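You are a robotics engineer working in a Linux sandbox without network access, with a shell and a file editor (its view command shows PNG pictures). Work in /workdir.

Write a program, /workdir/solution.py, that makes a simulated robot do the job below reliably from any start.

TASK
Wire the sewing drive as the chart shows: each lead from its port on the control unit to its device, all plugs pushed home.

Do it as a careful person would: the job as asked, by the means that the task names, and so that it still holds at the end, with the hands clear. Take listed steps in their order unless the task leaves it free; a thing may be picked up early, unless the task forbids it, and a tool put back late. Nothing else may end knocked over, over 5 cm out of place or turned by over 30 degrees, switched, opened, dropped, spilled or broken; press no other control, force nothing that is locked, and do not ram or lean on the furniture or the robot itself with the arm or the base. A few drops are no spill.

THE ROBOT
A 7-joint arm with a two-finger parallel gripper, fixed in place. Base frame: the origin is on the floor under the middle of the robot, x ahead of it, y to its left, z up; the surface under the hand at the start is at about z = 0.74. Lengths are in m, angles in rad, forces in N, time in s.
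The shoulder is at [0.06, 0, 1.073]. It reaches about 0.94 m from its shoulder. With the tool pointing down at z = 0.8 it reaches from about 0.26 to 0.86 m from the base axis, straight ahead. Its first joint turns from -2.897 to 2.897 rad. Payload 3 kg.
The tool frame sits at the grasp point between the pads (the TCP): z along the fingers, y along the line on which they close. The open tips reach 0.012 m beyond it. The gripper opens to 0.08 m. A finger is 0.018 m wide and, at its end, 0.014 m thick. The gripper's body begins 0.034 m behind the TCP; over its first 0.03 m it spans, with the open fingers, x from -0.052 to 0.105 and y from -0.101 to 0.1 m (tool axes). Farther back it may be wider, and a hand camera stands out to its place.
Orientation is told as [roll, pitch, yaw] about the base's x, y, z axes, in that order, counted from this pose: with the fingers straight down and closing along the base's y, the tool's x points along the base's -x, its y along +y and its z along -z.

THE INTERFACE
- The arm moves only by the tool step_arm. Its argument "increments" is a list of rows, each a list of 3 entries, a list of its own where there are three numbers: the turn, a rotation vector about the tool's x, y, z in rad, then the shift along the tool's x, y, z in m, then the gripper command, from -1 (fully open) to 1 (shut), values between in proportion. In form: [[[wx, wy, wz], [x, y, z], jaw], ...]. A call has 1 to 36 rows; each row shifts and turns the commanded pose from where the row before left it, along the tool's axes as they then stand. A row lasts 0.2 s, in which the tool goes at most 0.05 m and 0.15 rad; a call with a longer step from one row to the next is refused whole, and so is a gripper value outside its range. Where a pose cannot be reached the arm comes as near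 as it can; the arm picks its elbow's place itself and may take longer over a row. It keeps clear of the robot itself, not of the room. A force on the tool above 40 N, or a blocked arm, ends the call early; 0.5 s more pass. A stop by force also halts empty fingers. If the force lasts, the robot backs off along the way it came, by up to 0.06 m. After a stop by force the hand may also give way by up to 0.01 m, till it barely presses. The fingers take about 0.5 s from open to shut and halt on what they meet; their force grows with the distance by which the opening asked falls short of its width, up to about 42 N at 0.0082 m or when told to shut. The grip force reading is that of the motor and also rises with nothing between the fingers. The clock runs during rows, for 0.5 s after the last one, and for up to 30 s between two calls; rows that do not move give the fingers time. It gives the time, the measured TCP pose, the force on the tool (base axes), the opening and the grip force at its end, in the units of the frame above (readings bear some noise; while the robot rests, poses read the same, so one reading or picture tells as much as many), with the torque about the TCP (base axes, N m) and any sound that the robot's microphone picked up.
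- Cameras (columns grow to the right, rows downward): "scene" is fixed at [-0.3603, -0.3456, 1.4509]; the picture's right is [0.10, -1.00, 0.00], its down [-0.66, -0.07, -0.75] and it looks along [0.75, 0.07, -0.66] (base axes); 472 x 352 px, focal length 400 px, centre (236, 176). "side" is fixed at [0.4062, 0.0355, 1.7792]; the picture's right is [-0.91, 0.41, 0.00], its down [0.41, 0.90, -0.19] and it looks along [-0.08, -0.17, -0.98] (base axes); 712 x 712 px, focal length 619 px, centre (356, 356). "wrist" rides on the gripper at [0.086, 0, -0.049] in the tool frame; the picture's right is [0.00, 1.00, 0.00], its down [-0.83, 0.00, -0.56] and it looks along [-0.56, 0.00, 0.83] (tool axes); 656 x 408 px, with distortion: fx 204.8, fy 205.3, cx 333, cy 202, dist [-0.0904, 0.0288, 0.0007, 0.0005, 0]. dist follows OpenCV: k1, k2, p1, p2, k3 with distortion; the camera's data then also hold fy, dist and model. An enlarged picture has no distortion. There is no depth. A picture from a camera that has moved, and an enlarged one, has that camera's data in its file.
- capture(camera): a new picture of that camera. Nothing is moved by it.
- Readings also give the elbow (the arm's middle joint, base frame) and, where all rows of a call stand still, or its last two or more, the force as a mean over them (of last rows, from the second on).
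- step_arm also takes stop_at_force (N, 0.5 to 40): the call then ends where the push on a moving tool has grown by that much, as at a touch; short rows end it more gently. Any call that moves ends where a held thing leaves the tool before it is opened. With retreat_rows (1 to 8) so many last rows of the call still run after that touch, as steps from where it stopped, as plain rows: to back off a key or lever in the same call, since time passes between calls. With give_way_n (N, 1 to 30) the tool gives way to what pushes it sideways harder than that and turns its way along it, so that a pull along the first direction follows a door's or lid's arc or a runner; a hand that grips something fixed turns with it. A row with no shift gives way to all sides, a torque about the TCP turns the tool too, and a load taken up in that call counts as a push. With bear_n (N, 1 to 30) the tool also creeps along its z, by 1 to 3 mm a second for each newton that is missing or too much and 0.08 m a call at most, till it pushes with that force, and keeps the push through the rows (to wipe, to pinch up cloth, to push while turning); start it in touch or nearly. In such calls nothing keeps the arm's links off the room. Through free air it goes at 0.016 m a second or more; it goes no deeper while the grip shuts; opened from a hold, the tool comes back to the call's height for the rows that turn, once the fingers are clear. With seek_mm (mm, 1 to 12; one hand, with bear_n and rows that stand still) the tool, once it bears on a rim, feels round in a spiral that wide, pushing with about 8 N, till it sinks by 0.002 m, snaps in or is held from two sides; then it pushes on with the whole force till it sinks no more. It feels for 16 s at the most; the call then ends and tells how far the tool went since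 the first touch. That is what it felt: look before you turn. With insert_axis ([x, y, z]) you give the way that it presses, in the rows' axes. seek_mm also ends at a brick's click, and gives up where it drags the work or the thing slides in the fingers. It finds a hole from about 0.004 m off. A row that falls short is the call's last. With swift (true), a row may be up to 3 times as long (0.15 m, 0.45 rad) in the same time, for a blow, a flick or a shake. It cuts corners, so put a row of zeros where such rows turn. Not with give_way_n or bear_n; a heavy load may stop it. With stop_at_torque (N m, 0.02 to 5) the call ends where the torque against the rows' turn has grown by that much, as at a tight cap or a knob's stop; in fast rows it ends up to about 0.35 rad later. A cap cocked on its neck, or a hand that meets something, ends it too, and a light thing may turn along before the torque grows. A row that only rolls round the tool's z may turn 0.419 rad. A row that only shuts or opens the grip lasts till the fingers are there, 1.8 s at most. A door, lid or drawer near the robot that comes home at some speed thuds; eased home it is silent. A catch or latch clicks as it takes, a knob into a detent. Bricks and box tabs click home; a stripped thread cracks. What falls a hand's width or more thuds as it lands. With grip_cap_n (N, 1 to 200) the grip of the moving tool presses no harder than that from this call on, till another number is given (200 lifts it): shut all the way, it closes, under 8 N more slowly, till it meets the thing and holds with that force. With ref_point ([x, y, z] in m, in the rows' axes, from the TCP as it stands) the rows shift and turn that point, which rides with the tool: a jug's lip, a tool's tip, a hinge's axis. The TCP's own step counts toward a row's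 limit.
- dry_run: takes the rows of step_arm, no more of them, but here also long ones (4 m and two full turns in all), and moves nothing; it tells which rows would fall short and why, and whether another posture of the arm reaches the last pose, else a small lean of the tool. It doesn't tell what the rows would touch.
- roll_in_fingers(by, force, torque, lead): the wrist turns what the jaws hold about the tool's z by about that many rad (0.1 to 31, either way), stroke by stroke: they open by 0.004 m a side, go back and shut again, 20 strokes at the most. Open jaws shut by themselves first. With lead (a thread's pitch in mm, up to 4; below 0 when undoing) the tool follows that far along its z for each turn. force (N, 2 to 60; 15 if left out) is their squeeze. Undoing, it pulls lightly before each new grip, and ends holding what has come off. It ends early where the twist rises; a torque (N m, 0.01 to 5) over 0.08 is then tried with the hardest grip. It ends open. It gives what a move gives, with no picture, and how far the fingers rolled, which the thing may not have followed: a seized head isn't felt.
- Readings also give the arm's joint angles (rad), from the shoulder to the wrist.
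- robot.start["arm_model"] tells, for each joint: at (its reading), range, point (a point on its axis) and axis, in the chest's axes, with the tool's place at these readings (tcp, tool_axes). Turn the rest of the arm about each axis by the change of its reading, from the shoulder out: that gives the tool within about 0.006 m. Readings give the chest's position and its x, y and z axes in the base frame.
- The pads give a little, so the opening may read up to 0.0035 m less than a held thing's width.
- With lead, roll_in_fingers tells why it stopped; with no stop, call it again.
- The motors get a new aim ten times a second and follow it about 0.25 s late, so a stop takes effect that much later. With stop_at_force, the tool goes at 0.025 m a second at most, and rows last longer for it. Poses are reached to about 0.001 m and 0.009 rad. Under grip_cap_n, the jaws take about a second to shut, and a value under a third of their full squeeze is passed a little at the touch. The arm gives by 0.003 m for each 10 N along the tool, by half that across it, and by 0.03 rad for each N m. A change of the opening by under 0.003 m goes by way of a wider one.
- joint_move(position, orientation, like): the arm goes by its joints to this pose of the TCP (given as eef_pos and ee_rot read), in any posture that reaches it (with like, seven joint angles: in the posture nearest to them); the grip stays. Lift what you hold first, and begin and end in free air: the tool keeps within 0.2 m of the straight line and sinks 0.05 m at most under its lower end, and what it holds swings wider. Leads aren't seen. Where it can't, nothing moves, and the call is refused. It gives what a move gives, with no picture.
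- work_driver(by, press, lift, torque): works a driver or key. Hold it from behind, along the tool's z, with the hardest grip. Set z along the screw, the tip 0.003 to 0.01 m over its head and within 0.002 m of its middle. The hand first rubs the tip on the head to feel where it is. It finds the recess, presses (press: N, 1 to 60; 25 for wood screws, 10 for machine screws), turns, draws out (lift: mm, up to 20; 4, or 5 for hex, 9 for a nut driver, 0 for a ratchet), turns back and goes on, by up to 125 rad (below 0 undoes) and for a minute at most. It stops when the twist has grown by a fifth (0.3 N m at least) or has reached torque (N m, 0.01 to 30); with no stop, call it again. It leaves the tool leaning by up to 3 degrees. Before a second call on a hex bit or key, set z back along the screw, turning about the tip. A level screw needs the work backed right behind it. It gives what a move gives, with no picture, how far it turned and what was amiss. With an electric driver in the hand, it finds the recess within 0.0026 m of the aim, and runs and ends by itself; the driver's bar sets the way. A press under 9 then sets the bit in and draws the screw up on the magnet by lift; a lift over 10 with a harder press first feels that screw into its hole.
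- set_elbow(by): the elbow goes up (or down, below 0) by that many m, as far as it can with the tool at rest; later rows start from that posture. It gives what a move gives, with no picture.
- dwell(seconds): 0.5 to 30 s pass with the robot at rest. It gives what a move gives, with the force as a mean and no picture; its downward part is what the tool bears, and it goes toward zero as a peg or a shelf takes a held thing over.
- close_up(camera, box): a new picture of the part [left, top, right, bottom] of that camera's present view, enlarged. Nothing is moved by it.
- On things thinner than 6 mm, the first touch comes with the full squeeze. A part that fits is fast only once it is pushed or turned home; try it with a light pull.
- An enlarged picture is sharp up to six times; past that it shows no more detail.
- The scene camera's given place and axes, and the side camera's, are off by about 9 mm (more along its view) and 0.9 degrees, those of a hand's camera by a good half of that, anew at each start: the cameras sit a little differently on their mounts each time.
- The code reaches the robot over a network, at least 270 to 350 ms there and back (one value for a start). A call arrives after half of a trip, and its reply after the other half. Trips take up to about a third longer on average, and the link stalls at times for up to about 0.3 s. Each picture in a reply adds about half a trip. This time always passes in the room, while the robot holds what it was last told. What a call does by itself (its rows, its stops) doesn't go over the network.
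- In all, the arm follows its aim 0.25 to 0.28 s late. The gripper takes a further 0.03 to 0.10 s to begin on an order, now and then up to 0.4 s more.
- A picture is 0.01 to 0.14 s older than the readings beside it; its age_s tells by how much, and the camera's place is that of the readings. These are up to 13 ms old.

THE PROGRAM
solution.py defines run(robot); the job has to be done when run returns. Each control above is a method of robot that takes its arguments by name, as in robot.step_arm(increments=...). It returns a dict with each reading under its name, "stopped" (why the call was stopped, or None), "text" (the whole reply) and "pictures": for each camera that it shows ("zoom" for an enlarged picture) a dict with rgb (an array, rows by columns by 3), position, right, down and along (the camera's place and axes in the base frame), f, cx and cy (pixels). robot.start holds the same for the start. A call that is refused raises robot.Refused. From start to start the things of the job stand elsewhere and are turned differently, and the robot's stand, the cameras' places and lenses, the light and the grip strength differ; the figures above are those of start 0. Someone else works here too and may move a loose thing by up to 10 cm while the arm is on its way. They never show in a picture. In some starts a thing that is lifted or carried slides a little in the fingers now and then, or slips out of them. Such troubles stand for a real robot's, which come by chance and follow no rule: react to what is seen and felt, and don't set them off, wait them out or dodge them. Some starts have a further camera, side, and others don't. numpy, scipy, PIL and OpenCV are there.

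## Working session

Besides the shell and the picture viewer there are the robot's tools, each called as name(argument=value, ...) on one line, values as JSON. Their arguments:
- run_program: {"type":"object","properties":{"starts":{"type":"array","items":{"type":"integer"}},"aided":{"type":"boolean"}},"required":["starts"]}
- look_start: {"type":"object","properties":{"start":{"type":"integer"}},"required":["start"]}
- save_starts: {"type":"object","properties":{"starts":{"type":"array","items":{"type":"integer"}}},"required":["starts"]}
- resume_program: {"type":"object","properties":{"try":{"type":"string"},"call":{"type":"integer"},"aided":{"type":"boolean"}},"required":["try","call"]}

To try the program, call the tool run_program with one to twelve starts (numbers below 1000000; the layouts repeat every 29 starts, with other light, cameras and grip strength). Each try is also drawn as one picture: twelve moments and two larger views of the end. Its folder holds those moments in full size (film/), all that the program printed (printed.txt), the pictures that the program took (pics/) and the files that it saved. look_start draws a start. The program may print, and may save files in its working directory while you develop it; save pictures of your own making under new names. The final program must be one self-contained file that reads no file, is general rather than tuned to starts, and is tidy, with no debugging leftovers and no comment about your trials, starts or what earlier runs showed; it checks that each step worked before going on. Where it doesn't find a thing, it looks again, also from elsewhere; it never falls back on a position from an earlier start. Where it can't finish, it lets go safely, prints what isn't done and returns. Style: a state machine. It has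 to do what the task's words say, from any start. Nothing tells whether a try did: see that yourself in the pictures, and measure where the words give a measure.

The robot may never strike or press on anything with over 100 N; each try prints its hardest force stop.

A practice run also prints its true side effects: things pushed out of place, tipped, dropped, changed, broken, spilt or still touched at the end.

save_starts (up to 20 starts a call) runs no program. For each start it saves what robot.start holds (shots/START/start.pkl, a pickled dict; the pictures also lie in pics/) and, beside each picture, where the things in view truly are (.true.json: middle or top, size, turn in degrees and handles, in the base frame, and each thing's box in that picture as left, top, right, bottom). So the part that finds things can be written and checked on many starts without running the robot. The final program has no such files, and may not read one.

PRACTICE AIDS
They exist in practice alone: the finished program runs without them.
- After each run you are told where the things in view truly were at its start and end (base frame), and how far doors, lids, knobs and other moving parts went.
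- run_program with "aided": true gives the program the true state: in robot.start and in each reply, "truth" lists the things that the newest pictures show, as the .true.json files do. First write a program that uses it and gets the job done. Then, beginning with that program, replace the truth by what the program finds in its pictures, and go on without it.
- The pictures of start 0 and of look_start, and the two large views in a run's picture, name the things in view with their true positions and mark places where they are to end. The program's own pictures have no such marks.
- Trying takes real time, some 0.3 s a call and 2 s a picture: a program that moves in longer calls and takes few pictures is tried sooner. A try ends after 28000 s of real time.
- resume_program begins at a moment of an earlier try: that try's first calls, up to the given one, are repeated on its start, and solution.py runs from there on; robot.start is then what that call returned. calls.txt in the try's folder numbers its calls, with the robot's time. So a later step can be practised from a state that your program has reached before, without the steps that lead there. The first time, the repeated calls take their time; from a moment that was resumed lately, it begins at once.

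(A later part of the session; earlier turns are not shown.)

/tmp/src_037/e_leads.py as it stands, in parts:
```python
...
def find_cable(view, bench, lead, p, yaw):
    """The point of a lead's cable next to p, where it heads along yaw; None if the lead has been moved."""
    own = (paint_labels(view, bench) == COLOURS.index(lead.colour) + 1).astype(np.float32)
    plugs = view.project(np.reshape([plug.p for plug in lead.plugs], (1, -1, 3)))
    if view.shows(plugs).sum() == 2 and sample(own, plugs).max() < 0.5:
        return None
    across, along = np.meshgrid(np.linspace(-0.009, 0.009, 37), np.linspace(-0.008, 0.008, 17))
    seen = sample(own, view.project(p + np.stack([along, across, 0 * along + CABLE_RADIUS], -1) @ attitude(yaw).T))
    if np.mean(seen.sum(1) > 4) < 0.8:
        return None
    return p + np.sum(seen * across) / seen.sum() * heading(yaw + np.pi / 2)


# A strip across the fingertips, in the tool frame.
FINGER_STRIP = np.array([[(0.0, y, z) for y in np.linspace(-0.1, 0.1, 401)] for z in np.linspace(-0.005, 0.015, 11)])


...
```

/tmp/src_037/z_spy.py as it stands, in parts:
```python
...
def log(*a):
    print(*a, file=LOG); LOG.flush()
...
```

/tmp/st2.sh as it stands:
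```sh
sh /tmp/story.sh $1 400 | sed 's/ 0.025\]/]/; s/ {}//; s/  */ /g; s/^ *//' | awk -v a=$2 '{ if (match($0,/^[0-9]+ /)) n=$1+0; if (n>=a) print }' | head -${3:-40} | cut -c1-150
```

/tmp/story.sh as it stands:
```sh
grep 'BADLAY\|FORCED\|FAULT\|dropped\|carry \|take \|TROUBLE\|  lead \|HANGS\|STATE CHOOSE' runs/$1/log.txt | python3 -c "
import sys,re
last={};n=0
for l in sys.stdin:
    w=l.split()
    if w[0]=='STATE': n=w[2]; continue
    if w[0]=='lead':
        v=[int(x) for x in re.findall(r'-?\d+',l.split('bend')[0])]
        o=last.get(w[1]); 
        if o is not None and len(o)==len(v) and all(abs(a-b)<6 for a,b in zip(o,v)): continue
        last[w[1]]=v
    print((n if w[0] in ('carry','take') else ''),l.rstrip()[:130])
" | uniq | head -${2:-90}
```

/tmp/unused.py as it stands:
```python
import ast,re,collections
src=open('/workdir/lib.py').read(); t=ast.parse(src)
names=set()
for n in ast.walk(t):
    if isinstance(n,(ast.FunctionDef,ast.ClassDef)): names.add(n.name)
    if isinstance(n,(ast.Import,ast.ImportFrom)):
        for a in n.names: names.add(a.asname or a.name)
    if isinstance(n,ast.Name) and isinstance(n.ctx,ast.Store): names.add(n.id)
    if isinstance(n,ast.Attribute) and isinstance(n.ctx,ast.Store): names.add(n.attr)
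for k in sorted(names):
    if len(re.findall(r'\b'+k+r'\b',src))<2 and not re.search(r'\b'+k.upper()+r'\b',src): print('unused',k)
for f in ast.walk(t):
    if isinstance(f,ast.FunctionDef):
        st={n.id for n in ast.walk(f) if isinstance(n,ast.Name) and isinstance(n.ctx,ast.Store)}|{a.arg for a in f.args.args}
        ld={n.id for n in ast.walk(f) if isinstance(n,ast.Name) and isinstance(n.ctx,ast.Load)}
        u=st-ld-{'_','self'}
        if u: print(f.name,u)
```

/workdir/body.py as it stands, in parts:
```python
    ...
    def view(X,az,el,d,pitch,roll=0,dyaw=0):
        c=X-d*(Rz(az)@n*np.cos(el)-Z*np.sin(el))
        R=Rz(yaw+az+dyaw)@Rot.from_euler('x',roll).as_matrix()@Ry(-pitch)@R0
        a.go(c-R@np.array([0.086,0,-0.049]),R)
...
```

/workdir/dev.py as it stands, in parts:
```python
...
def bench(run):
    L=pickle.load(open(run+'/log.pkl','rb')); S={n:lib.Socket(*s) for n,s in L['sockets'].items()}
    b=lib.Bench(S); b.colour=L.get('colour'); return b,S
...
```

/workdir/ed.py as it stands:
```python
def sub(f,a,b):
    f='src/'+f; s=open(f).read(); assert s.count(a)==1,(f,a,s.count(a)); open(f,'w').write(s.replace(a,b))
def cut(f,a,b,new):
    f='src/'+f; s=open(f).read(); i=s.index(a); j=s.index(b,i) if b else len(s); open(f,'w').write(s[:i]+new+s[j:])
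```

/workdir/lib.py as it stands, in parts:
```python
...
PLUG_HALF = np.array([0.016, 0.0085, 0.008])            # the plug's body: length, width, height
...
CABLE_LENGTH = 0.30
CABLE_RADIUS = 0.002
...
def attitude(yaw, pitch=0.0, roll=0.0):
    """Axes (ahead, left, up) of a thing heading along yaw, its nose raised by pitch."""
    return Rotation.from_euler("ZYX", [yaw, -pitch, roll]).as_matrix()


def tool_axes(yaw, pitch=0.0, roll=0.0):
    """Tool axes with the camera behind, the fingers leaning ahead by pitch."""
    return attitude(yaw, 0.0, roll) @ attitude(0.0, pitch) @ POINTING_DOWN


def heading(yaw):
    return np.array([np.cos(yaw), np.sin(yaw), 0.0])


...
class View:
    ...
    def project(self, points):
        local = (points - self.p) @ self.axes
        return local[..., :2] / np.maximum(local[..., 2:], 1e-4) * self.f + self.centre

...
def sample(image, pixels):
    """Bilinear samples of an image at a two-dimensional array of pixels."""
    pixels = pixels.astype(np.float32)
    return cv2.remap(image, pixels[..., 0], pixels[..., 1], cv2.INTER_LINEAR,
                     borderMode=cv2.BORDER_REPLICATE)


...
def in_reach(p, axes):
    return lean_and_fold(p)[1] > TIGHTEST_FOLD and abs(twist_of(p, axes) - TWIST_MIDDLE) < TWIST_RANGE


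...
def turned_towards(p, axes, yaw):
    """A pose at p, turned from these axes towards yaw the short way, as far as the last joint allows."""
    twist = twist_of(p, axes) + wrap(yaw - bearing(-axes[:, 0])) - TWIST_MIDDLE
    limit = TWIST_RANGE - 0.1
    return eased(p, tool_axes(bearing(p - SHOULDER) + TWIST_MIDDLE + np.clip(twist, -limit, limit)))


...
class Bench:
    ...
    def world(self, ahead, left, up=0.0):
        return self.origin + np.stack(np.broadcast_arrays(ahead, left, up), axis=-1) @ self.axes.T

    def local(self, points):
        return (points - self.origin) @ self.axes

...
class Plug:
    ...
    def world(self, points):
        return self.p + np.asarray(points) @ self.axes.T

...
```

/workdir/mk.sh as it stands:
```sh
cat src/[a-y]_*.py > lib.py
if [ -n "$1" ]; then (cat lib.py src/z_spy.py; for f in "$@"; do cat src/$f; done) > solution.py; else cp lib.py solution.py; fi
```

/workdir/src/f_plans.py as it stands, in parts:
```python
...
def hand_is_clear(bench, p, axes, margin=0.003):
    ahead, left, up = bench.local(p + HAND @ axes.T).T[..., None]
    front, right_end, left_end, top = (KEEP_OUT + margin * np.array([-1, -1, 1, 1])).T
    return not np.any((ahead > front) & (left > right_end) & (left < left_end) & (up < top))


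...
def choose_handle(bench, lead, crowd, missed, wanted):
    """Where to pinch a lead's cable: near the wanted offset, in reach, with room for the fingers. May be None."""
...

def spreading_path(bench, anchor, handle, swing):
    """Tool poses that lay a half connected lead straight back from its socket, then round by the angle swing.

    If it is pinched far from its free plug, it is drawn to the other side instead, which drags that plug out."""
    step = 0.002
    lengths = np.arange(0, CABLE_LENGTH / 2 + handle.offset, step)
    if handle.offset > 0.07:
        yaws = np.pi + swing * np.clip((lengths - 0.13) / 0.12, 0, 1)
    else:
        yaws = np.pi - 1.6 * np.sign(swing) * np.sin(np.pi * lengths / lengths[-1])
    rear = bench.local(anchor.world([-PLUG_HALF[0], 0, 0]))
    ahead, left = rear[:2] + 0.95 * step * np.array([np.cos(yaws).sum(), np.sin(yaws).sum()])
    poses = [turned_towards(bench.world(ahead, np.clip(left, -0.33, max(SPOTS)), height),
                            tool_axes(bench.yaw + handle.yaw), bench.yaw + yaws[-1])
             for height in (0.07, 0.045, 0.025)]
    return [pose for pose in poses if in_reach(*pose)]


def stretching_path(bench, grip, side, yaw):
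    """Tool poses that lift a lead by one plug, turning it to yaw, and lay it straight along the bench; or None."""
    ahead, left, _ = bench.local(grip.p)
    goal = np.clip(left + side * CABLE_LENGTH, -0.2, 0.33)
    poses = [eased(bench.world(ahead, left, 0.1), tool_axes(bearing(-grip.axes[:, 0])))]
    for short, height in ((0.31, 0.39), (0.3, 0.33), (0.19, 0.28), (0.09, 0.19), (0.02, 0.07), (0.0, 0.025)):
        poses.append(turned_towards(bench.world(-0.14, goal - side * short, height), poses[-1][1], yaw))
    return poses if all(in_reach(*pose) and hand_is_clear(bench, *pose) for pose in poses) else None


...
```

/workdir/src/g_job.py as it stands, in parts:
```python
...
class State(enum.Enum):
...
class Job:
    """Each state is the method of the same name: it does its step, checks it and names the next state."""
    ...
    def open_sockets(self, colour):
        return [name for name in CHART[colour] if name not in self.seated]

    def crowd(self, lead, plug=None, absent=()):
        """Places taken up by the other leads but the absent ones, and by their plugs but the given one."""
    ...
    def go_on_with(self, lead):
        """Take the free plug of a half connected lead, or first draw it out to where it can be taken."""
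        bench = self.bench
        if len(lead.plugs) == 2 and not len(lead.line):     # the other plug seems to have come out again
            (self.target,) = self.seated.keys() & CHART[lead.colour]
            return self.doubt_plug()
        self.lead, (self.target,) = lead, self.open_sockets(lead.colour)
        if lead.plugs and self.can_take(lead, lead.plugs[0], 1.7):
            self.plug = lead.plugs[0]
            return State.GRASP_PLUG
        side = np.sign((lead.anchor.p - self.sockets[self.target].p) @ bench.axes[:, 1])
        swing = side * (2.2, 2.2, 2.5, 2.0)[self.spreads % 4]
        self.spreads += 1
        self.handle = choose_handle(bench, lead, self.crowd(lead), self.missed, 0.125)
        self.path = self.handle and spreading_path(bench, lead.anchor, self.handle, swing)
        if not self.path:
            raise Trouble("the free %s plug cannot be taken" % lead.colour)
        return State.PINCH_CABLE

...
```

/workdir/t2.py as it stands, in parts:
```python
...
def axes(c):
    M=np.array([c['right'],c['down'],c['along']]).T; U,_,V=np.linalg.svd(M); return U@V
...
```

View /workdir/v/a.jpg

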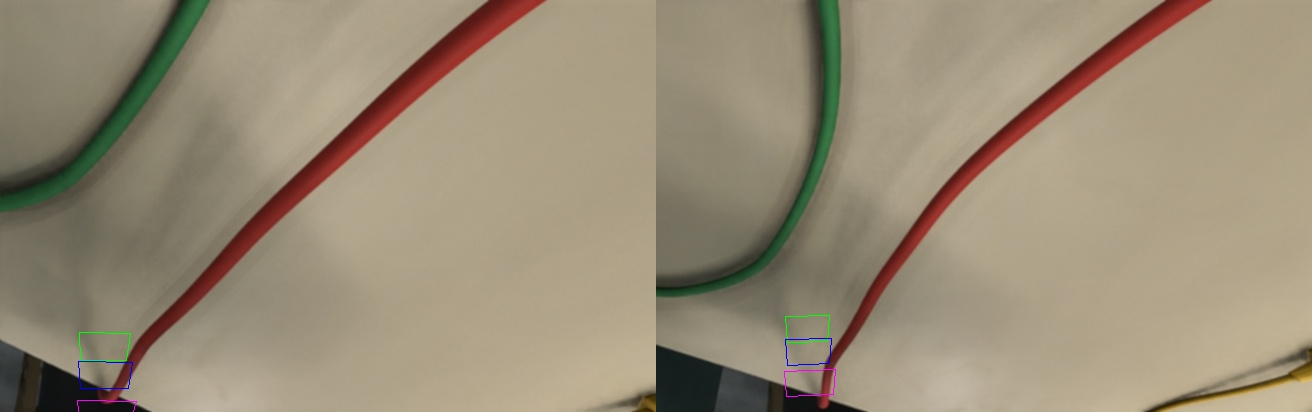

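```bash
cd /workdir; cat > /tmp/e1.py <<'E'
from ed import *
cut('f_plans.py','def spreading_path','def stretching_path','''def spreading_path(bench, lead, handle, swing):
    """Tool poses that lay a half connected lead straight back from its socket, then round by the angle swing.

    If the cable next to the free plug is too near the robot, the lead is first dragged to the other side."""
    step = 0.002
    lengths = np.arange(0, CABLE_LENGTH / 2 + handle.offset, step)
    if handle.offset < 0.1 and lead.line[-1, 0] < -0.15:
        yaws = np.pi - 1.6 * np.sign(swing) * np.sin(np.pi * lengths / lengths[-1])
    else:
        yaws = np.pi + swing * np.clip((lengths - 0.13) / 0.12, 0, 1)
    rear = bench.local(lead.anchor.world([-PLUG_HALF[0], 0, 0]))
    ahead, left = rear[:2] + 0.95 * step * np.array([np.cos(yaws).sum(), np.sin(yaws).sum()])
    poses = [turned_towards(bench.world(ahead, np.clip(left, -0.32, 0.37), height),
                            tool_axes(bench.yaw + handle.yaw), bench.yaw + yaws[-1])
             for height in (0.07, 0.045, 0.025)]
    return [pose for pose in poses if in_reach(*pose) and hand_is_clear(bench, *pose)]


''')
sub('g_job.py','spreading_path(bench, lead.anchor, self.handle, swing)','spreading_path(bench, lead, self.handle, swing)')
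cut('e_leads.py','    across, along = np.meshgrid(np.linspace(-0.009, 0.009, 37)','\n\n# A strip','''    for reach in (0.009, 0.022):    # a cable that is off the bench looks shifted from above
        across, along = np.meshgrid(np.arange(-reach, reach + 0.0001, 0.0005), np.linspace(-0.008, 0.008, 17))
        strip = p + np.stack([along, across, 0 * along + CABLE_RADIUS], -1) @ attitude(yaw).T
        seen = sample(own, view.project(strip))
        if np.mean(seen.sum(1) > 4) >= 0.8:
            return p + np.sum(seen * across) / seen.sum() * heading(yaw + np.pi / 2)
    return None
''')
E
PYTHONPATH=. python3 /tmp/e1.py
cat > src/z_dev7.py <<'E'
_go=Job.go_on_with; FORCED=set()
def go_on_with(self,lead):
    if lead.colour not in FORCED and len(lead.line):
        FORCED.add(lead.colour); bench=self.bench
        self.lead,(self.target,)=lead,self.open_sockets(lead.colour)
        side = np.sign((lead.anchor.p - self.sockets[self.target].p) @ bench.axes[:, 1])
        self.handle = choose_handle(bench, lead, self.crowd(lead), self.missed, 0.125)
        sw=(1.8,1.2)[(len(FORCED)+int(self.robot.start['pictures']['wrist']['rgb'].sum()))%2]
        if self.handle:
            lengths = np.arange(0, CABLE_LENGTH / 2 + self.handle.offset, 0.002)
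            yaws = np.pi + side*sw * np.clip((lengths - 0.13) / 0.12, 0, 1)
            place = bench.local(lead.anchor.world([-PLUG_HALF[0], 0, 0]))[:2] + 0.0019 * np.array([np.cos(yaws).sum(), np.sin(yaws).sum()])
            self.path=[q for q in [turned_towards(bench.world(*place, h), tool_axes(bench.yaw + self.handle.yaw), bench.yaw + yaws[-1]) for h in (0.07,0.045,0.025)] if in_reach(*q)]
            if self.path:
                log('FORCED spread',sw); return State.PINCH_CABLE
    return _go(self,lead)
Job.go_on_with=go_on_with
E
sh mk.sh z_dev5.py z_dev7.py; python3 -c "import solution"; sed -n '/^def find_cable/,/^# A strip/p' src/e_leads.py
```

```text
def find_cable(view, bench, lead, p, yaw):
    """The point of a lead's cable next to p, where it heads along yaw; None if the lead has been moved."""
    own = (paint_labels(view, bench) == COLOURS.index(lead.colour) + 1).astype(np.float32)
    plugs = view.project(np.reshape([plug.p for plug in lead.plugs], (1, -1, 3)))
    if view.shows(plugs).sum() == 2 and sample(own, plugs).max() < 0.5:
        return None
    for reach in (0.009, 0.022):    # a cable that is off the bench looks shifted from above
        across, along = np.meshgrid(np.arange(-reach, reach + 0.0001, 0.0005), np.linspace(-0.008, 0.008, 17))
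        strip = p + np.stack([along, across, 0 * along + CABLE_RADIUS], -1) @ attitude(yaw).T
        seen = sample(own, view.project(strip))
        if np.mean(seen.sum(1) > 4) >= 0.8:
            return p + np.sum(seen * across) / seen.sum() * heading(yaw + np.pi / 2)
    return None


# A strip across the fingertips, in the tool frame.
```

run_program(starts=[387,401,402,406,414,390,395,410])

```text
start 387: the program ran to its end; ended at 1361 s after 701 calls; force stops 0; side effects: none; picture: runs/039_start387/film.png
truly, at the start (base frame, m): green lead middle [0.235, -0.248, 0.745]; green plug middle [0.345, -0.28, 0.748], turned -141.0 degrees; green plug middle [0.238, -0.362, 0.748], turned -141.0 degrees; yellow lead middle [0.382, 0.036, 0.742]; yellow plug middle [0.49, 0.011, 0.748], turned -139.0 degrees; yellow plug middle [0.392, -0.075, 0.748], turned -139.0 degrees; red lead middle [0.054, -0.325, 0.743]; red plug middle [0.158, -0.37, 0.748], turned -148.0 degrees; red plug middle [0.047, -0.438, 0.748], turned -148.0 degrees; blue lead middle [0.276, -0.224, 0.743]; blue plug middle [0.387, -0.234, 0.748], turned -132.0 degrees; blue plug middle [0.301, -0.332, 0.748], turned -131.0 degrees; wiring chart middle [0.649, -0.451, 0.873], turned -123.0 degrees
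truly, at the end (base frame, m): green lead middle [0.447, -0.006, 0.743]; green plug middle [0.548, -0.038, 0.748], turned -144.0 degrees; green plug middle [0.481, -0.092, 0.748], turned -106.0 degrees; yellow lead middle [0.262, -0.29, 0.762]; yellow plug middle [0.386, -0.284, 0.776], turned -135.0 degrees; yellow plug middle [0.257, -0.412, 0.776], turned -136.0 degrees; red lead middle [0.369, -0.189, 0.76]; red plug middle [0.495, -0.177, 0.776], turned -135.0 degrees; red plug middle [0.356, -0.316, 0.776], turned -135.0 degrees; blue lead middle [0.04, -0.416, 0.75]; blue plug middle [-0.046, -0.358, 0.662], turned 16.0 degrees; blue plug middle [0.183, -0.487, 0.776], turned -135.0 degrees; pink footbed middle [0.021, -0.551, 0.762], turned -135.0 degrees; cork midsole middle [-0.043, -0.615, 0.766], turned -135.0 degrees; sole board middle [-0.042, -0.615, 0.75], turned -135.0 degrees; heel strap middle [0.109, -0.661, 0.771], turned -135.0 degrees
T 356 PINCH_CABLE the blue lead is no longer where it was
T 374 PINCH_CABLE something lies under the fingers
T 389 PINCH_CABLE the blue lead is no longer where it was
T 408 PINCH_CABLE the blue cable was missed
T 423 PINCH_CABLE the blue lead is no longer where it was
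T 441 PINCH_CABLE something lies under the fingers
T 456 PINCH_CABLE the blue lead is no longer where it was
T 475 PINCH_CABLE something lies under the fingers
T 490 PINCH_CABLE the blue lead is no longer where it was
T 508 PINCH_CABLE something lies under the fingers
T 523 PINCH_CABLE the blue lead is no longer where it was
T 563 PINCH_CABLE the blue lead is no longer where it was
T 578 PINCH_CABLE the blue lead is no longer where it was
T 593 PINCH_CABLE the blue lead is no longer where it was
T 608 PINCH_CABLE the blue lead is no longer where it was
T 623 PINCH_CABLE the blue lead is no longer where it was
T 638 PINCH_CABLE the blue lead is no longer where it was
T 653 PINCH_CABLE the blue lead is no longer where it was
T 668 PINCH_CABLE the blue lead is no longer where it was
T 683 PINCH_CABLE the blue lead is no longer where it was
T 698 PINCH_CABLE the blue lead is no longer where it was
Not done: the green lead is not plugged into A.
Not done: the green lead is not plugged into treadle.
Not done: the blue lead is not plugged into D.
END 5 21 701

start 401: the program ran to its end; ended at 1279 s after 684 calls; force stops 0; side effects: none; picture: runs/039_start401/film.png
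truly, at the start (base frame, m): green lead middle [0.196, -0.195, 0.745]; green plug middle [0.301, -0.239, 0.748], turned -146.0 degrees; green plug middle [0.192, -0.307, 0.748], turned -147.0 degrees; yellow lead middle [0.378, -0.041, 0.743]; yellow plug middle [0.484, -0.077, 0.748], turned -144.0 degrees; yellow plug middle [0.378, -0.153, 0.748], turned -144.0 degrees; red lead middle [0.021, -0.378, 0.743]; red plug middle [0.134, -0.375, 0.748], turned -124.0 degrees; red plug middle [0.062, -0.484, 0.748], turned -123.0 degrees; blue lead middle [0.223, -0.184, 0.743]; blue plug middle [0.328, -0.205, 0.748], turned -139.0 degrees; blue plug middle [0.237, -0.299, 0.748], turned -140.0 degrees
truly, at the end (base frame, m): green lead middle [0.378, -0.075, 0.743]; green plug middle [0.459, -0.108, 0.748], turned -166.0 degrees; green plug middle [0.416, -0.176, 0.748], turned -127.0 degrees; yellow lead middle [0.194, -0.361, 0.759]; yellow plug middle [0.315, -0.355, 0.776], turned -135.0 degrees; yellow plug middle [0.186, -0.483, 0.776], turned -135.0 degrees; red lead middle [0.299, -0.26, 0.757]; red plug middle [0.425, -0.248, 0.776], turned -135.0 degrees; red plug middle [0.285, -0.387, 0.776], turned -135.0 degrees; blue lead middle [0.011, -0.428, 0.747]; blue plug middle [-0.031, -0.351, 0.643], turned -39.0 degrees; blue plug middle [0.112, -0.558, 0.776], turned -135.0 degrees; pink footbed middle [-0.05, -0.622, 0.762], turned -135.0 degrees; cork midsole middle [-0.113, -0.686, 0.766], turned -135.0 degrees; sole board middle [-0.113, -0.686, 0.75], turned -135.0 degrees; heel strap middle [0.039, -0.732, 0.771], turned -135.0 degrees
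T 378 PINCH_CABLE the blue lead is no longer where it was
T 393 PINCH_CABLE the blue lead is no longer where it was
T 411 PINCH_CABLE something lies under the fingers
T 426 PINCH_CABLE the blue lead is no longer where it was
T 441 PINCH_CABLE the blue lead is no longer where it was
T 456 PINCH_CABLE the blue lead is no longer where it was
T 471 PINCH_CABLE the blue lead is no longer where it was
T 486 PINCH_CABLE the blue lead is no longer where it was
T 501 PINCH_CABLE the blue lead is no longer where it was
T 516 PINCH_CABLE the blue lead is no longer where it was
T 531 PINCH_CABLE the blue lead is no longer where it was
T 546 PINCH_CABLE the blue lead is no longer where it was
T 561 PINCH_CABLE the blue lead is no longer where it was
T 576 PINCH_CABLE the blue lead is no longer where it was
T 591 PINCH_CABLE the blue lead is no longer where it was
T 606 PINCH_CABLE the blue lead is no longer where it was
T 621 PINCH_CABLE the blue lead is no longer where it was
T 636 PINCH_CABLE the blue lead is no longer where it was
T 651 PINCH_CABLE the blue lead is no longer where it was
T 666 PINCH_CABLE the blue lead is no longer where it was
T 681 PINCH_CABLE the blue lead is no longer where it was
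Not done: the green lead is not plugged into A.
Not done: the green lead is not plugged into treadle.
Not done: the blue lead is not plugged into D.
END 5 21 684

start 402: the program ran to its end; ended at 1507 s after 776 calls; force stops 0; side effects: none; picture: runs/039_start402/film.png
truly, at the start (base frame, m): green lead middle [0.171, -0.288, 0.743]; green plug middle [0.281, -0.314, 0.748], turned -138.0 degrees; green plug middle [0.185, -0.401, 0.748], turned -138.0 degrees; yellow lead middle [0.373, 0.012, 0.743]; yellow plug middle [0.475, -0.034, 0.748], turned -150.0 degrees; yellow plug middle [0.363, -0.099, 0.748], turned -150.0 degrees; red lead middle [0.108, -0.293, 0.744]; red plug middle [0.204, -0.351, 0.748], turned -157.0 degrees; red plug middle [0.085, -0.404, 0.748], turned -155.0 degrees; blue lead middle [0.307, -0.152, 0.743]; blue plug middle [0.421, -0.168, 0.748], turned -136.0 degrees; blue plug middle [0.327, -0.258, 0.748], turned -136.0 degrees
truly, at the end (base frame, m): green lead middle [0.415, -0.046, 0.743]; green plug middle [0.526, -0.082, 0.748], turned -137.0 degrees; green plug middle [0.444, -0.13, 0.748], turned -113.0 degrees; yellow lead middle [0.23, -0.327, 0.757]; yellow plug middle [0.35, -0.32, 0.776], turned -135.0 degrees; yellow plug middle [0.221, -0.448, 0.776], turned -134.0 degrees; red lead middle [0.336, -0.225, 0.757]; red plug middle [0.46, -0.213, 0.776], turned -135.0 degrees; red plug middle [0.32, -0.352, 0.777], turned -135.0 degrees; blue lead middle [0.041, -0.402, 0.746]; blue plug middle [0.0, -0.319, 0.656], turned -42.0 degrees; blue plug middle [0.147, -0.522, 0.776], turned -135.0 degrees; pink footbed middle [-0.014, -0.587, 0.762], turned -135.0 degrees; cork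 midsole middle [-0.078, -0.651, 0.766], turned -135.0 degrees; sole board middle [-0.078, -0.651, 0.75], turned -135.0 degrees; heel strap middle [0.074, -0.696, 0.771], turned -135.0 degrees
T 382 PINCH_CABLE the blue lead is no longer where it was
T 397 PINCH_CABLE the blue lead is no longer where it was
T 435 PINCH_CABLE the blue cable was missed
T 449 PINCH_CABLE the blue cable was missed
T 464 PINCH_CABLE the blue lead is no longer where it was
T 479 PINCH_CABLE the blue lead is no longer where it was
T 538 PINCH_CABLE the blue lead is no longer where it was
T 578 PINCH_CABLE the blue cable was missed
T 592 PINCH_CABLE the blue cable was missed
T 601 PINCH_CABLE the blue lead is no longer where it was
T 610 PINCH_CABLE the blue lead is no longer where it was
T 619 PINCH_CABLE the blue lead is no longer where it was
T 628 PINCH_CABLE the blue lead is no longer where it was
T 637 PINCH_CABLE the blue lead is no longer where it was
T 646 PINCH_CABLE the blue lead is no longer where it was
T 660 PINCH_CABLE the blue cable was missed
T 669 PINCH_CABLE the blue lead is no longer where it was
T 684 PINCH_CABLE the blue lead is no longer where it was
T 699 PINCH_CABLE the blue lead is no longer where it was
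T 758 PINCH_CABLE the blue lead is no longer where it was
T 773 PINCH_CABLE the blue lead is no longer where it was
Not done: the green lead is not plugged into A.
Not done: the green lead is not plugged into treadle.
Not done: the blue lead is not plugged into D.
END 5 21 776

start 406: the program ran to its end; ended at 1084 s after 519 calls; force stops 0; side effects: none; picture: runs/039_start406/film.png
truly, at the start (base frame, m): green lead middle [0.211, -0.243, 0.743]; green plug middle [0.317, -0.207, 0.748], turned -106.0 degrees; green plug middle [0.281, -0.332, 0.748], turned -106.0 degrees; yellow lead middle [0.423, -0.004, 0.743]; yellow plug middle [0.53, -0.038, 0.748], turned -144.0 degrees; yellow plug middle [0.425, -0.115, 0.748], turned -144.0 degrees; red lead middle [0.037, -0.31, 0.741]; red plug middle [0.143, -0.274, 0.748], turned -106.0 degrees; red plug middle [0.107, -0.399, 0.748], turned -106.0 degrees; blue lead middle [0.367, -0.049, 0.744]; blue plug middle [0.469, -0.097, 0.748], turned -150.0 degrees; blue plug middle [0.354, -0.16, 0.748], turned -151.0 degrees
truly, at the end (base frame, m): green lead middle [0.512, 0.015, 0.744]; green plug middle [0.594, -0.054, 0.748], turned -172.0 degrees; green plug middle [0.519, -0.067, 0.748], turned -119.0 degrees; yellow lead middle [0.224, -0.229, 0.743]; yellow plug middle [0.313, -0.251, 0.748], turned -153.0 degrees; yellow plug middle [0.253, -0.344, 0.748], turned -138.0 degrees; red lead middle [0.525, -0.005, 0.756]; red plug middle [0.531, -0.142, 0.776], turned -135.0 degrees; red plug middle [0.437, 0.051, 0.748], turned 114.0 degrees; blue lead middle [0.114, -0.337, 0.743]; blue plug middle [0.212, -0.366, 0.748], turned -141.0 degrees; blue plug middle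 [0.15, -0.433, 0.748], turned -125.0 degrees
T 151 ALIGN_PLUG a move was cut short
T 231 PINCH_CABLE something lies under the fingers
T 243 PINCH_CABLE something lies under the fingers
T 255 PINCH_CABLE something lies under the fingers
T 267 PINCH_CABLE something lies under the fingers
T 279 PINCH_CABLE something lies under the fingers
T 291 PINCH_CABLE something lies under the fingers
T 303 PINCH_CABLE something lies under the fingers
T 315 PINCH_CABLE something lies under the fingers
T 327 PINCH_CABLE something lies under the fingers
T 358 PINCH_CABLE something lies under the fingers
T 370 PINCH_CABLE something lies under the fingers
T 382 PINCH_CABLE something lies under the fingers
T 413 PINCH_CABLE something lies under the fingers
T 425 PINCH_CABLE something lies under the fingers
T 456 PINCH_CABLE something lies under the fingers
T 468 PINCH_CABLE something lies under the fingers
T 480 PINCH_CABLE something lies under the fingers
T 492 PINCH_CABLE something lies under the fingers
T 504 PINCH_CABLE something lies under the fingers
T 516 PINCH_CABLE something lies under the fingers
Not done: the green lead is not plugged into A.
Not done: the green lead is not plugged into treadle.
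Not done: the yellow lead is not plugged into B.
Not done: the yellow lead is not plugged into lamp.
Not done: the red lead is not plugged into C.
Not done: the blue lead is not plugged into D.
Not done: the blue lead is not plugged into lift.
END 1 21 519

start 414: the program ran to its end; ended at 1140 s after 579 calls; force stops 0; side effects: none; picture: runs/039_start414/film.png
truly, at the start (base frame, m): green lead middle [0.203, -0.249, 0.745]; green plug middle [0.302, -0.252, 0.748], turned -137.0 degrees; green plug middle [0.247, -0.362, 0.748], turned -129.0 degrees; yellow lead middle [0.394, -0.014, 0.743]; yellow plug middle [0.495, -0.062, 0.748], turned -151.0 degrees; yellow plug middle [0.381, -0.125, 0.748], turned -151.0 degrees; red lead middle [0.018, -0.482, 0.743]; red plug middle [0.131, -0.493, 0.748], turned -130.0 degrees; red plug middle [0.047, -0.592, 0.748], turned -130.0 degrees; blue lead middle [0.214, -0.256, 0.743]; blue plug middle [0.294, -0.333, 0.748], turned -169.0 degrees; blue plug middle [0.163, -0.358, 0.748], turned -173.0 degrees; wiring chart middle [0.566, -0.567, 0.873], turned -141.0 degrees
truly, at the end (base frame, m): green lead middle [0.38, -0.073, 0.747]; green plug middle [0.367, -0.202, 0.748], turned 22.0 degrees; green plug middle [0.489, -0.095, 0.748], turned 33.0 degrees; yellow lead middle [0.078, -0.362, 0.75]; yellow plug middle [0.031, -0.288, 0.644], turned -35.0 degrees; yellow plug middle [0.186, -0.483, 0.776], turned -135.0 degrees; red lead middle [0.299, -0.258, 0.762]; red plug middle [0.424, -0.248, 0.776], turned -135.0 degrees; red plug middle [0.285, -0.387, 0.776], turned -135.0 degrees; blue lead middle [0.008, -0.447, 0.743]; blue plug middle [0.087, -0.488,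 0.748], turned -163.0 degrees; blue plug middle [0.045, -0.542, 0.748], turned -126.0 degrees; pink footbed middle [-0.049, -0.622, 0.762], turned -135.0 degrees; cork midsole middle [-0.113, -0.686, 0.766], turned -135.0 degrees; sole board middle [-0.113, -0.686, 0.75], turned -135.0 degrees; heel strap middle [0.039, -0.732, 0.771], turned -135.0 degrees
T 191 PINCH_CABLE something lies under the fingers
T 203 PINCH_CABLE something lies under the fingers
T 215 PINCH_CABLE something lies under the fingers
T 321 PINCH_CABLE the yellow lead is no longer where it was
T 336 PINCH_CABLE the yellow lead is no longer where it was
T 351 PINCH_CABLE the yellow lead is no longer where it was
T 366 PINCH_CABLE the yellow lead is no longer where it was
T 381 PINCH_CABLE the yellow lead is no longer where it was
T 396 PINCH_CABLE the yellow lead is no longer where it was
T 411 PINCH_CABLE the yellow lead is no longer where it was
T 426 PINCH_CABLE the yellow lead is no longer where it was
T 441 PINCH_CABLE the yellow lead is no longer where it was
T 456 PINCH_CABLE the yellow lead is no longer where it was
T 471 PINCH_CABLE the yellow lead is no longer where it was
T 486 PINCH_CABLE the yellow lead is no longer where it was
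T 501 PINCH_CABLE the yellow lead is no longer where it was
T 516 PINCH_CABLE the yellow lead is no longer where it was
T 531 PINCH_CABLE the yellow lead is no longer where it was
T 546 PINCH_CABLE the yellow lead is no longer where it was
T 561 PINCH_CABLE the yellow lead is no longer where it was
T 576 PINCH_CABLE the yellow lead is no longer where it was
Not done: the green lead is not plugged into A.
Not done: the green lead is not plugged into treadle.
Not done: the yellow lead is not plugged into B.
Not done: the blue lead is not plugged into D.
Not done: the blue lead is not plugged into lift.
END 3 21 579

start 390: the program ran to its end; ended at 1550 s after 798 calls; force stops 0; side effects: none; picture: runs/039_start390/film.png
truly, at the start (base frame, m): green lead middle [0.282, 0.208, 0.744]; green plug middle [0.292, 0.321, 0.748], turned -40.0 degrees; green plug middle [0.391, 0.237, 0.748], turned -40.0 degrees; yellow lead middle [0.073, 0.359, 0.743]; yellow plug middle [0.067, 0.47, 0.748], turned -33.0 degrees; yellow plug middle [0.177, 0.4, 0.748], turned -33.0 degrees; red lead middle [0.445, 0.113, 0.743]; red plug middle [0.453, 0.226, 0.748], turned -39.0 degrees; red plug middle [0.554, 0.144, 0.748], turned -39.0 degrees; blue lead middle [0.225, 0.258, 0.743]; blue plug middle [0.233, 0.369, 0.748], turned -40.0 degrees; blue plug middle [0.333, 0.286, 0.748], turned -40.0 degrees; pink footbed middle [0.657, -0.014, 0.762], turned -45.0 degrees; cork midsole middle [0.721, -0.078, 0.766], turned -45.0 degrees
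truly, at the end (base frame, m): green lead middle [0.11, 0.397, 0.743]; green plug middle [0.15, 0.513, 0.748], turned -55.0 degrees; green plug middle [0.222, 0.372, 0.748], turned -53.0 degrees; yellow lead middle [0.397, 0.229, 0.759]; yellow plug middle [0.39, 0.35, 0.776], turned -45.0 degrees; yellow plug middle [0.519, 0.222, 0.776], turned -45.0 degrees; red lead middle [0.296, 0.335, 0.758]; red plug middle [0.283, 0.46, 0.776], turned -43.0 degrees; red plug middle [0.422, 0.321, 0.776], turned -45.0 degrees; blue lead middle [0.516, 0.008, 0.752]; blue plug middle [0.45, -0.069, 0.663], turned 82.0 degrees; blue plug middle [0.593, 0.148, 0.776], turned -45.0 degrees; pink footbed middle [0.657, -0.014, 0.762], turned -45.0 degrees; cork midsole middle [0.721, -0.078, 0.766], turned -45.0 degrees; sole board middle [0.721, -0.078, 0.75], turned -45.0 degrees; heel strap middle [0.767, 0.074, 0.771], turned -45.0 degrees
T 468 PINCH_CABLE the blue lead is no longer where it was
T 483 PINCH_CABLE the blue lead is no longer where it was
T 501 PINCH_CABLE something lies under the fingers
T 516 PINCH_CABLE the blue lead is no longer where it was
T 531 PINCH_CABLE the blue lead is no longer where it was
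T 570 PINCH_CABLE the blue lead is no longer where it was
T 585 PINCH_CABLE the blue lead is no longer where it was
T 600 PINCH_CABLE the blue lead is no longer where it was
T 615 PINCH_CABLE the blue lead is no longer where it was
T 630 PINCH_CABLE the blue lead is no longer where it was
T 645 PINCH_CABLE the blue lead is no longer where it was
T 660 PINCH_CABLE the blue lead is no longer where it was
T 675 PINCH_CABLE the blue lead is no longer where it was
T 690 PINCH_CABLE the blue lead is no longer where it was
T 705 PINCH_CABLE the blue lead is no longer where it was
T 720 PINCH_CABLE the blue lead is no longer where it was
T 735 PINCH_CABLE the blue lead is no longer where it was
T 750 PINCH_CABLE the blue lead is no longer where it was
T 765 PINCH_CABLE the blue lead is no longer where it was
T 780 PINCH_CABLE the blue lead is no longer where it was
T 795 PINCH_CABLE the blue lead is no longer where it was
Not done: the green lead is not plugged into A.
Not done: the green lead is not plugged into treadle.
Not done: the blue lead is not plugged into D.
END 5 21 798

start 395: the program ran to its end; ended at 1256 s after 635 calls; force stops 0; side effects: none; picture: runs/039_start395/film.png
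truly, at the start (base frame, m): green lead middle [0.406, 0.155, 0.743]; green plug middle [0.437, 0.264, 0.748], turned -51.0 degrees; green plug middle [0.519, 0.163, 0.748], turned -51.0 degrees; yellow lead middle [0.238, 0.287, 0.744]; yellow plug middle [0.255, 0.397, 0.748], turned -44.0 degrees; yellow plug middle [0.348, 0.306, 0.748], turned -45.0 degrees; red lead middle [0.551, -0.004, 0.743]; red plug middle [0.558, 0.108, 0.748], turned -39.0 degrees; red plug middle [0.66, 0.027, 0.748], turned -39.0 degrees; blue lead middle [0.316, 0.293, 0.743]; blue plug middle [0.32, 0.405, 0.748], turned -38.0 degrees; blue plug middle [0.423, 0.325, 0.748], turned -38.0 degrees
truly, at the end (base frame, m): green lead middle [0.333, 0.322, 0.755]; green plug middle [0.282, 0.383, 0.751], turned -127.0 degrees; green plug middle [0.293, 0.422, 0.75], turned 103.0 degrees; yellow lead middle [0.442, 0.159, 0.743]; yellow plug middle [0.47, 0.246, 0.748], turned -59.0 degrees; yellow plug middle [0.544, 0.199, 0.748], turned -39.0 degrees; red lead middle [0.271, 0.328, 0.756]; red plug middle [0.325, 0.443, 0.752], turned 4.0 degrees; red plug middle [0.341, 0.266, 0.748], turned -94.0 degrees; blue lead middle [0.553, 0.045, 0.743]; blue plug middle [0.587, 0.139, 0.748], turned -55.0 degrees; blue plug middle [0.648, 0.079, 0.748], turned -36.0 degrees
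T 172 PINCH_CABLE the red lead is no longer where it was
T 270 PINCH_CABLE the red lead is no longer where it was
T 282 PINCH_CABLE the red lead is no longer where it was
T 314 PINCH_CABLE the red lead is no longer where it was
T 323 PINCH_CABLE the red lead is no longer where it was
T 351 PINCH_CABLE the red lead is no longer where it was
T 360 PINCH_CABLE the red lead is no longer where it was
T 388 PINCH_CABLE the red lead is no longer where it was
T 397 PINCH_CABLE the red lead is no longer where it was
T 425 PINCH_CABLE the red lead is no longer where it was
T 434 PINCH_CABLE the red lead is no longer where it was
T 462 PINCH_CABLE the red lead is no longer where it was
T 471 PINCH_CABLE the red lead is no longer where it was
T 499 PINCH_CABLE the red lead is no longer where it was
T 508 PINCH_CABLE the red lead is no longer where it was
T 539 PINCH_CABLE something lies under the fingers
T 548 PINCH_CABLE the red lead is no longer where it was
T 580 PINCH_CABLE something lies under the fingers
T 589 PINCH_CABLE the red lead is no longer where it was
T 601 PINCH_CABLE something lies under the fingers
T 632 PINCH_CABLE something lies under the fingers
Not done: the green lead is not plugged into A.
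Not done: the green lead is not plugged into treadle.
Not done: the yellow lead is not plugged into B.
Not done: the yellow lead is not plugged into lamp.
Not done: the red lead is not plugged into C.
Not done: the blue lead is not plugged into D.
Not done: the blue lead is not plugged into lift.
END 1 21 635

start 410: the program ran to its end; ended at 1295 s after 678 calls; force stops 0; side effects: none; picture: runs/039_start410/film.png
truly, at the start (base frame, m): green lead middle [0.221, 0.25, 0.743]; green plug middle [0.294, 0.329, 0.748], turned -80.0 degrees; green plug middle [0.329, 0.213, 0.748], turned -76.0 degrees; yellow lead middle [0.096, 0.372, 0.745]; yellow plug middle [0.092, 0.482, 0.748], turned -33.0 degrees; yellow plug middle [0.202, 0.413, 0.748], turned -35.0 degrees; red lead middle [0.418, 0.052, 0.743]; red plug middle [0.373, 0.155, 0.748], turned -12.0 degrees; red plug middle [0.501, 0.129, 0.748], turned -12.0 degrees; blue lead middle [0.148, 0.346, 0.744]; blue plug middle [0.168, 0.462, 0.748], turned -38.0 degrees; blue plug middle [0.24, 0.372, 0.748], turned -31.0 degrees; wiring chart middle [0.556, 0.583, 0.873], turned -48.0 degrees
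truly, at the end (base frame, m): green lead middle [0.041, 0.488, 0.743]; green plug middle [0.07, 0.573, 0.748], turned -69.0 degrees; green plug middle [0.155, 0.518, 0.748], turned -46.0 degrees; yellow lead middle [0.326, 0.3, 0.758]; yellow plug middle [0.319, 0.421, 0.776], turned -45.0 degrees; yellow plug middle [0.448, 0.292, 0.776], turned -45.0 degrees; red lead middle [0.227, 0.405, 0.758]; red plug middle [0.212, 0.531, 0.776], turned -45.0 degrees; red plug middle [0.352, 0.391, 0.776], turned -45.0 degrees; blue lead middle [0.399, 0.112, 0.749]; blue plug middle [0.323, 0.069, 0.645], turned 52.0 degrees; blue plug middle [0.522, 0.218, 0.776], turned -45.0 degrees; pink footbed middle [0.587, 0.057, 0.762], turned -45.0 degrees; cork midsole middle [0.651, -0.007, 0.766], turned -45.0 degrees; sole board middle [0.651, -0.007, 0.75], turned -45.0 degrees; heel strap middle [0.696, 0.145, 0.771], turned -45.0 degrees
T 342 PINCH_CABLE the blue lead is no longer where it was
T 357 PINCH_CABLE the blue lead is no longer where it was
T 376 PINCH_CABLE the blue cable was missed
T 391 PINCH_CABLE the blue lead is no longer where it was
T 406 PINCH_CABLE the blue lead is no longer where it was
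T 426 PINCH_CABLE the blue cable was missed
T 441 PINCH_CABLE the blue lead is no longer where it was
T 456 PINCH_CABLE the blue lead is no longer where it was
T 476 PINCH_CABLE the blue cable was missed
T 491 PINCH_CABLE the blue lead is no longer where it was
T 506 PINCH_CABLE the blue lead is no longer where it was
T 525 PINCH_CABLE the blue cable was missed
T 540 PINCH_CABLE the blue lead is no longer where it was
T 555 PINCH_CABLE the blue lead is no longer where it was
T 575 PINCH_CABLE the blue cable was missed
T 590 PINCH_CABLE the blue lead is no longer where it was
T 605 PINCH_CABLE the blue lead is no longer where it was
T 625 PINCH_CABLE the blue cable was missed
T 640 PINCH_CABLE the blue lead is no longer where it was
T 655 PINCH_CABLE the blue lead is no longer where it was
T 675 PINCH_CABLE the blue cable was missed
Not done: the green lead is not plugged into A.
Not done: the green lead is not plugged into treadle.
Not done: the blue lead is not plugged into D.
END 5 21 678
```

```bash
cd /workdir; sh /tmp/st2.sh 039_start406 120 22; echo; sh /tmp/st2.sh 039_start414 130 22; echo; sh /tmp/st2.sh 039_start395 110 24; grep -B12 'TROUBLE ALIGN' runs/039_start406/log.txt | cut -c1-330
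```

```text
123 carry red [-0.215 0.079 ] handle [-0.215 0.397] 91 s -0.001
lead red [(-81, 126, -6), (-73, 42, 10)] bend [-217.0, 78.0] len 286
142 take red motor [-81. 126. 8.]
TROUBLE ALIGN_PLUG a move was cut short
lead red [(-82, 151, 4), (-73, 42, 10)] bend [-215.0, 83.0] len 286
157 take red motor [-82. 151. 8.]
lead red [(-71, 44, -7)] bend [-165.0, 153.0] len 356
FORCED spread 1.2
186 carry red [-0.252 0.094 ] handle [-0.133 0.056] -18 s 0.124
lead red [(-219, 48, -65)] bend [-175.0, 190.0] len 348
206 carry red [-0.13 0.336 ] handle [-0.236 0.147] -122 s 0.076
lead green [(-54, 322, -7), (-84, 225, 22)] bend [-205.0, 280.0] len 286 {'red': 20}
lead red [(-212, 283, -122)] bend [-82.0, 306.0] len 338
225 carry red [-0.189 0.081 ] handle [-0.182 0.33 ] -141 s 0.116
TROUBLE PINCH_CABLE something lies under the fingers
237 carry red [-0.136 0.346 ] handle [-0.157 0.34 ] -170 s 0.09
TROUBLE PINCH_CABLE something lies under the fingers
249 carry red [-0.199 0.074 ] handle [-0.19 0.322] -129 s 0.124
TROUBLE PINCH_CABLE something lies under the fingers
261 carry red [-0.135 0.343 ] handle [-0.157 0.339] -170 s 0.086
TROUBLE PINCH_CABLE something lies under the fingers
273 carry red [-0.186 0.077 ] handle [-0.19 0.321] -129 s 0.122

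141 take red motor [-80. 121. 8.]
lead red [(-76, 43, -11)] bend [-166.0, 157.0] len 356
FORCED spread 1.8
164 carry red [-0.213 0.076 ] handle [-0.136 0.059] -21 s 0.124
lead red [(-197, 18, -73)] bend [-173.0, 182.0] len 352
185 carry red [-0.101 0.287 0.045] handle [-0.18 0.178] -148 s 0.008
TROUBLE PINCH_CABLE something lies under the fingers
197 carry red [-0.1 0.286 0.045] handle [-0.178 0.179] -148 s 0.006
TROUBLE PINCH_CABLE something lies under the fingers
209 carry red [-0.1 0.286 0.045] handle [-0.178 0.179] -148 s 0.006
TROUBLE PINCH_CABLE something lies under the fingers
lead green [(-78, 330, -8), (-87, 166, -17)] bend [-209.0, 266.0] len 288 {'red': 3}
221 carry red [-0.101 0.287 0.045] handle [-0.18 0.178] -148 s 0.008
lead red [(-168, 157, -83)] bend [-106.0, 293.0] len 344
240 take red C [-168. 157. 8.]
265 take yellow lamp [ -77. -155. 8.]
lead yellow [(-74, -57, -8)] bend [-168.0, -147.0] len 356
FORCED spread 1.2
293 carry yellow [-0.253 -0.079 ] handle [-0.137 -0.052] 4 s 0.124
lead yellow [] bend [-177.0, -175.0] len 280
318 carry yellow [-0.193 -0.071 ] handle [-0.253 -0.114] 77 s 0.11
TROUBLE PINCH_CABLE the yellow lead is no longer where it was

122 take red motor [-75. 118. 8.]
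lead red [(-74, 39, -9)] bend [-166.0, 151.0] len 354
FORCED spread 1.2
144 carry red [-0.252 0.094 ] handle [-0.133 0.053] -20 s 0.124
lead red [] bend [-178.0, 180.0] len 252
169 carry red [-0.137 0.348 ] handle [-0.251 0.14 ] -79 s 0.092
TROUBLE PINCH_CABLE the red lead is no longer where it was
184 carry red [-0.125 0.327 ] handle [-0.239 0.162] -154 s 0.064
lead red [(-228, 275, -136)] bend [-82.0, 306.0] len 342
204 carry red [-0.175 0.087 ] handle [-0.18 0.317] -158 s 0.112
lead green [(-90, 184, 39), (-112, 173, 69)] bend [-169.0, 205.0] len 268 {'red': 109}
lead red [(-228, 70, -166)] bend [-161.0, 216.0] len 358
223 carry red [-0.137 0.348 ] handle [-0.169 0.132] -72 s 0.092
lead green [(-81, 191, 55), (-112, 173, 69)] bend [-202.0, 58.0] len 126
lead red [(-153, 329, -142), (-35, 254, -44)] bend [-55.0, 343.0] len 416
245 carry red [-0.11 0.303 0.045] handle [-0.059 0.373] 111 s 0.03
lead red [(-10, 235, 1), (-187, 193, -120)] bend [-120.0, 302.0] len 368
267 carry red [-0.192 0.084 ] handle [-0.17 0.277] -72 s 0.112
TROUBLE PINCH_CABLE the red lead is no longer where it was
279 carry red [-0.135 0.343 ] handle [-0.183 0.3 ] -50 s 0.086
TROUBLE PINCH_CABLE the red lead is no longer where it was
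291 carry red [-0.115 0.31 0.045] handle [-0.159 0.31 ] 169 s 0.04
lead red [(-170, 219, -128), (2, 218, 3)] bend [-89.0, 305.0] len 370
311 carry red [-0.191 0.083 ] handle [-0.142 0.3 ] -72 s 0.114
STATE GRASP_PLUG 142
   #143 joint_move t=311.6 p=[0.4474, -0.1266, 0.9065] q=[0.09, -0.14, -0.43, 2.75, -0.25, 0.45, 0.78] F=[0.1, 0.3, 0.3] w=0.08 
   #144 step_arm t=313.4 p=[0.4479, -0.1262, 0.8019] q=[0.03, 0.24, -0.3, 2.73, 0.06, 0.11, 0.58] F=[-0.6, 0.5, 0.1] w=0.038 
   #145 close_up wrist
    fit red met 0.93 at [-82.  125.1   7.4] d [-0.6 -0.6 -0.5] rot [ 0.002  0.    -0.13 ]
   #146 step_arm t=315.6 p=[0.4463, -0.1279, 0.7723] q=[-0.06, 0.34, -0.2, 2.71, 0.12, 0.02, 0.56] F=[0.2, -0.7, 0.4] w=0.0261 
   #147 step_arm t=317.6 p=[0.4463, -0.1264, 0.7615] q=[-0.09, 0.38, -0.17, 2.7, 0.12, -0.01, 0.55] F=[-0.1, 0.3, -0.6] w=0.0261 
   #148 step_arm t=318.9 p=[0.4482, -0.1277, 0.7573] q=[-0.09, 0.4, -0.17, 2.68, 0.12, -0.01, 0.55] F=[0.2, -0.2, -0.1] w=0.0261 
   #149 step_arm t=320.2 p=[0.4479, -0.1276, 0.7572] q=[-0.09, 0.4, -0.17, 2.68, 0.12, -0.01, 0.55] F=[-0.7, -0.6, 0.7] w=0.0165 ['mean force: [-0.39, -0.04, -0.05]']
   #150 step_arm t=321.9 p=[0.432, -0.1083, 0.7613] q=[-0.03, 0.36, -0.18, 2.75, 0.14, -0.03, 0.58] F=[0.1, 0.4, 0.0] w=0.0165 
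STATE ALIGN_PLUG 150
   #151 step_arm t=324.5 p=[0.502, -0.11, 0.7952] q=[0.06, 0.33, -0.25, 2.58, 0.13, 0.16, 0.49] F=[-0.5, 0.2, 0.8] w=0.0 ['stopped in row 10: the held thing left the tool; the commanded pose is now the measured one']
TROUBLE ALIGN_PLUG a move was cut short
```

```bash
cd /workdir; sh mk.sh; python3 /tmp/unused.py; awk 'length>120' lib.py; python3 -c "import solution"; wc -l solution.py; grep -n 'open(\|pickle\|log(' solution.py | grep -v np.log; cp solution.py v/clean_040.py; cp -r src /tmp/src_040; python3 -c "print([(s,s%29) for s in range(2001,2013)])"
```

```text
1545 solution.py
[(2001, 0), (2002, 1), (2003, 2), (2004, 3), (2005, 4), (2006, 5), (2007, 6), (2008, 7), (2009, 8), (2010, 9), (2011, 10), (2012, 11)]
```

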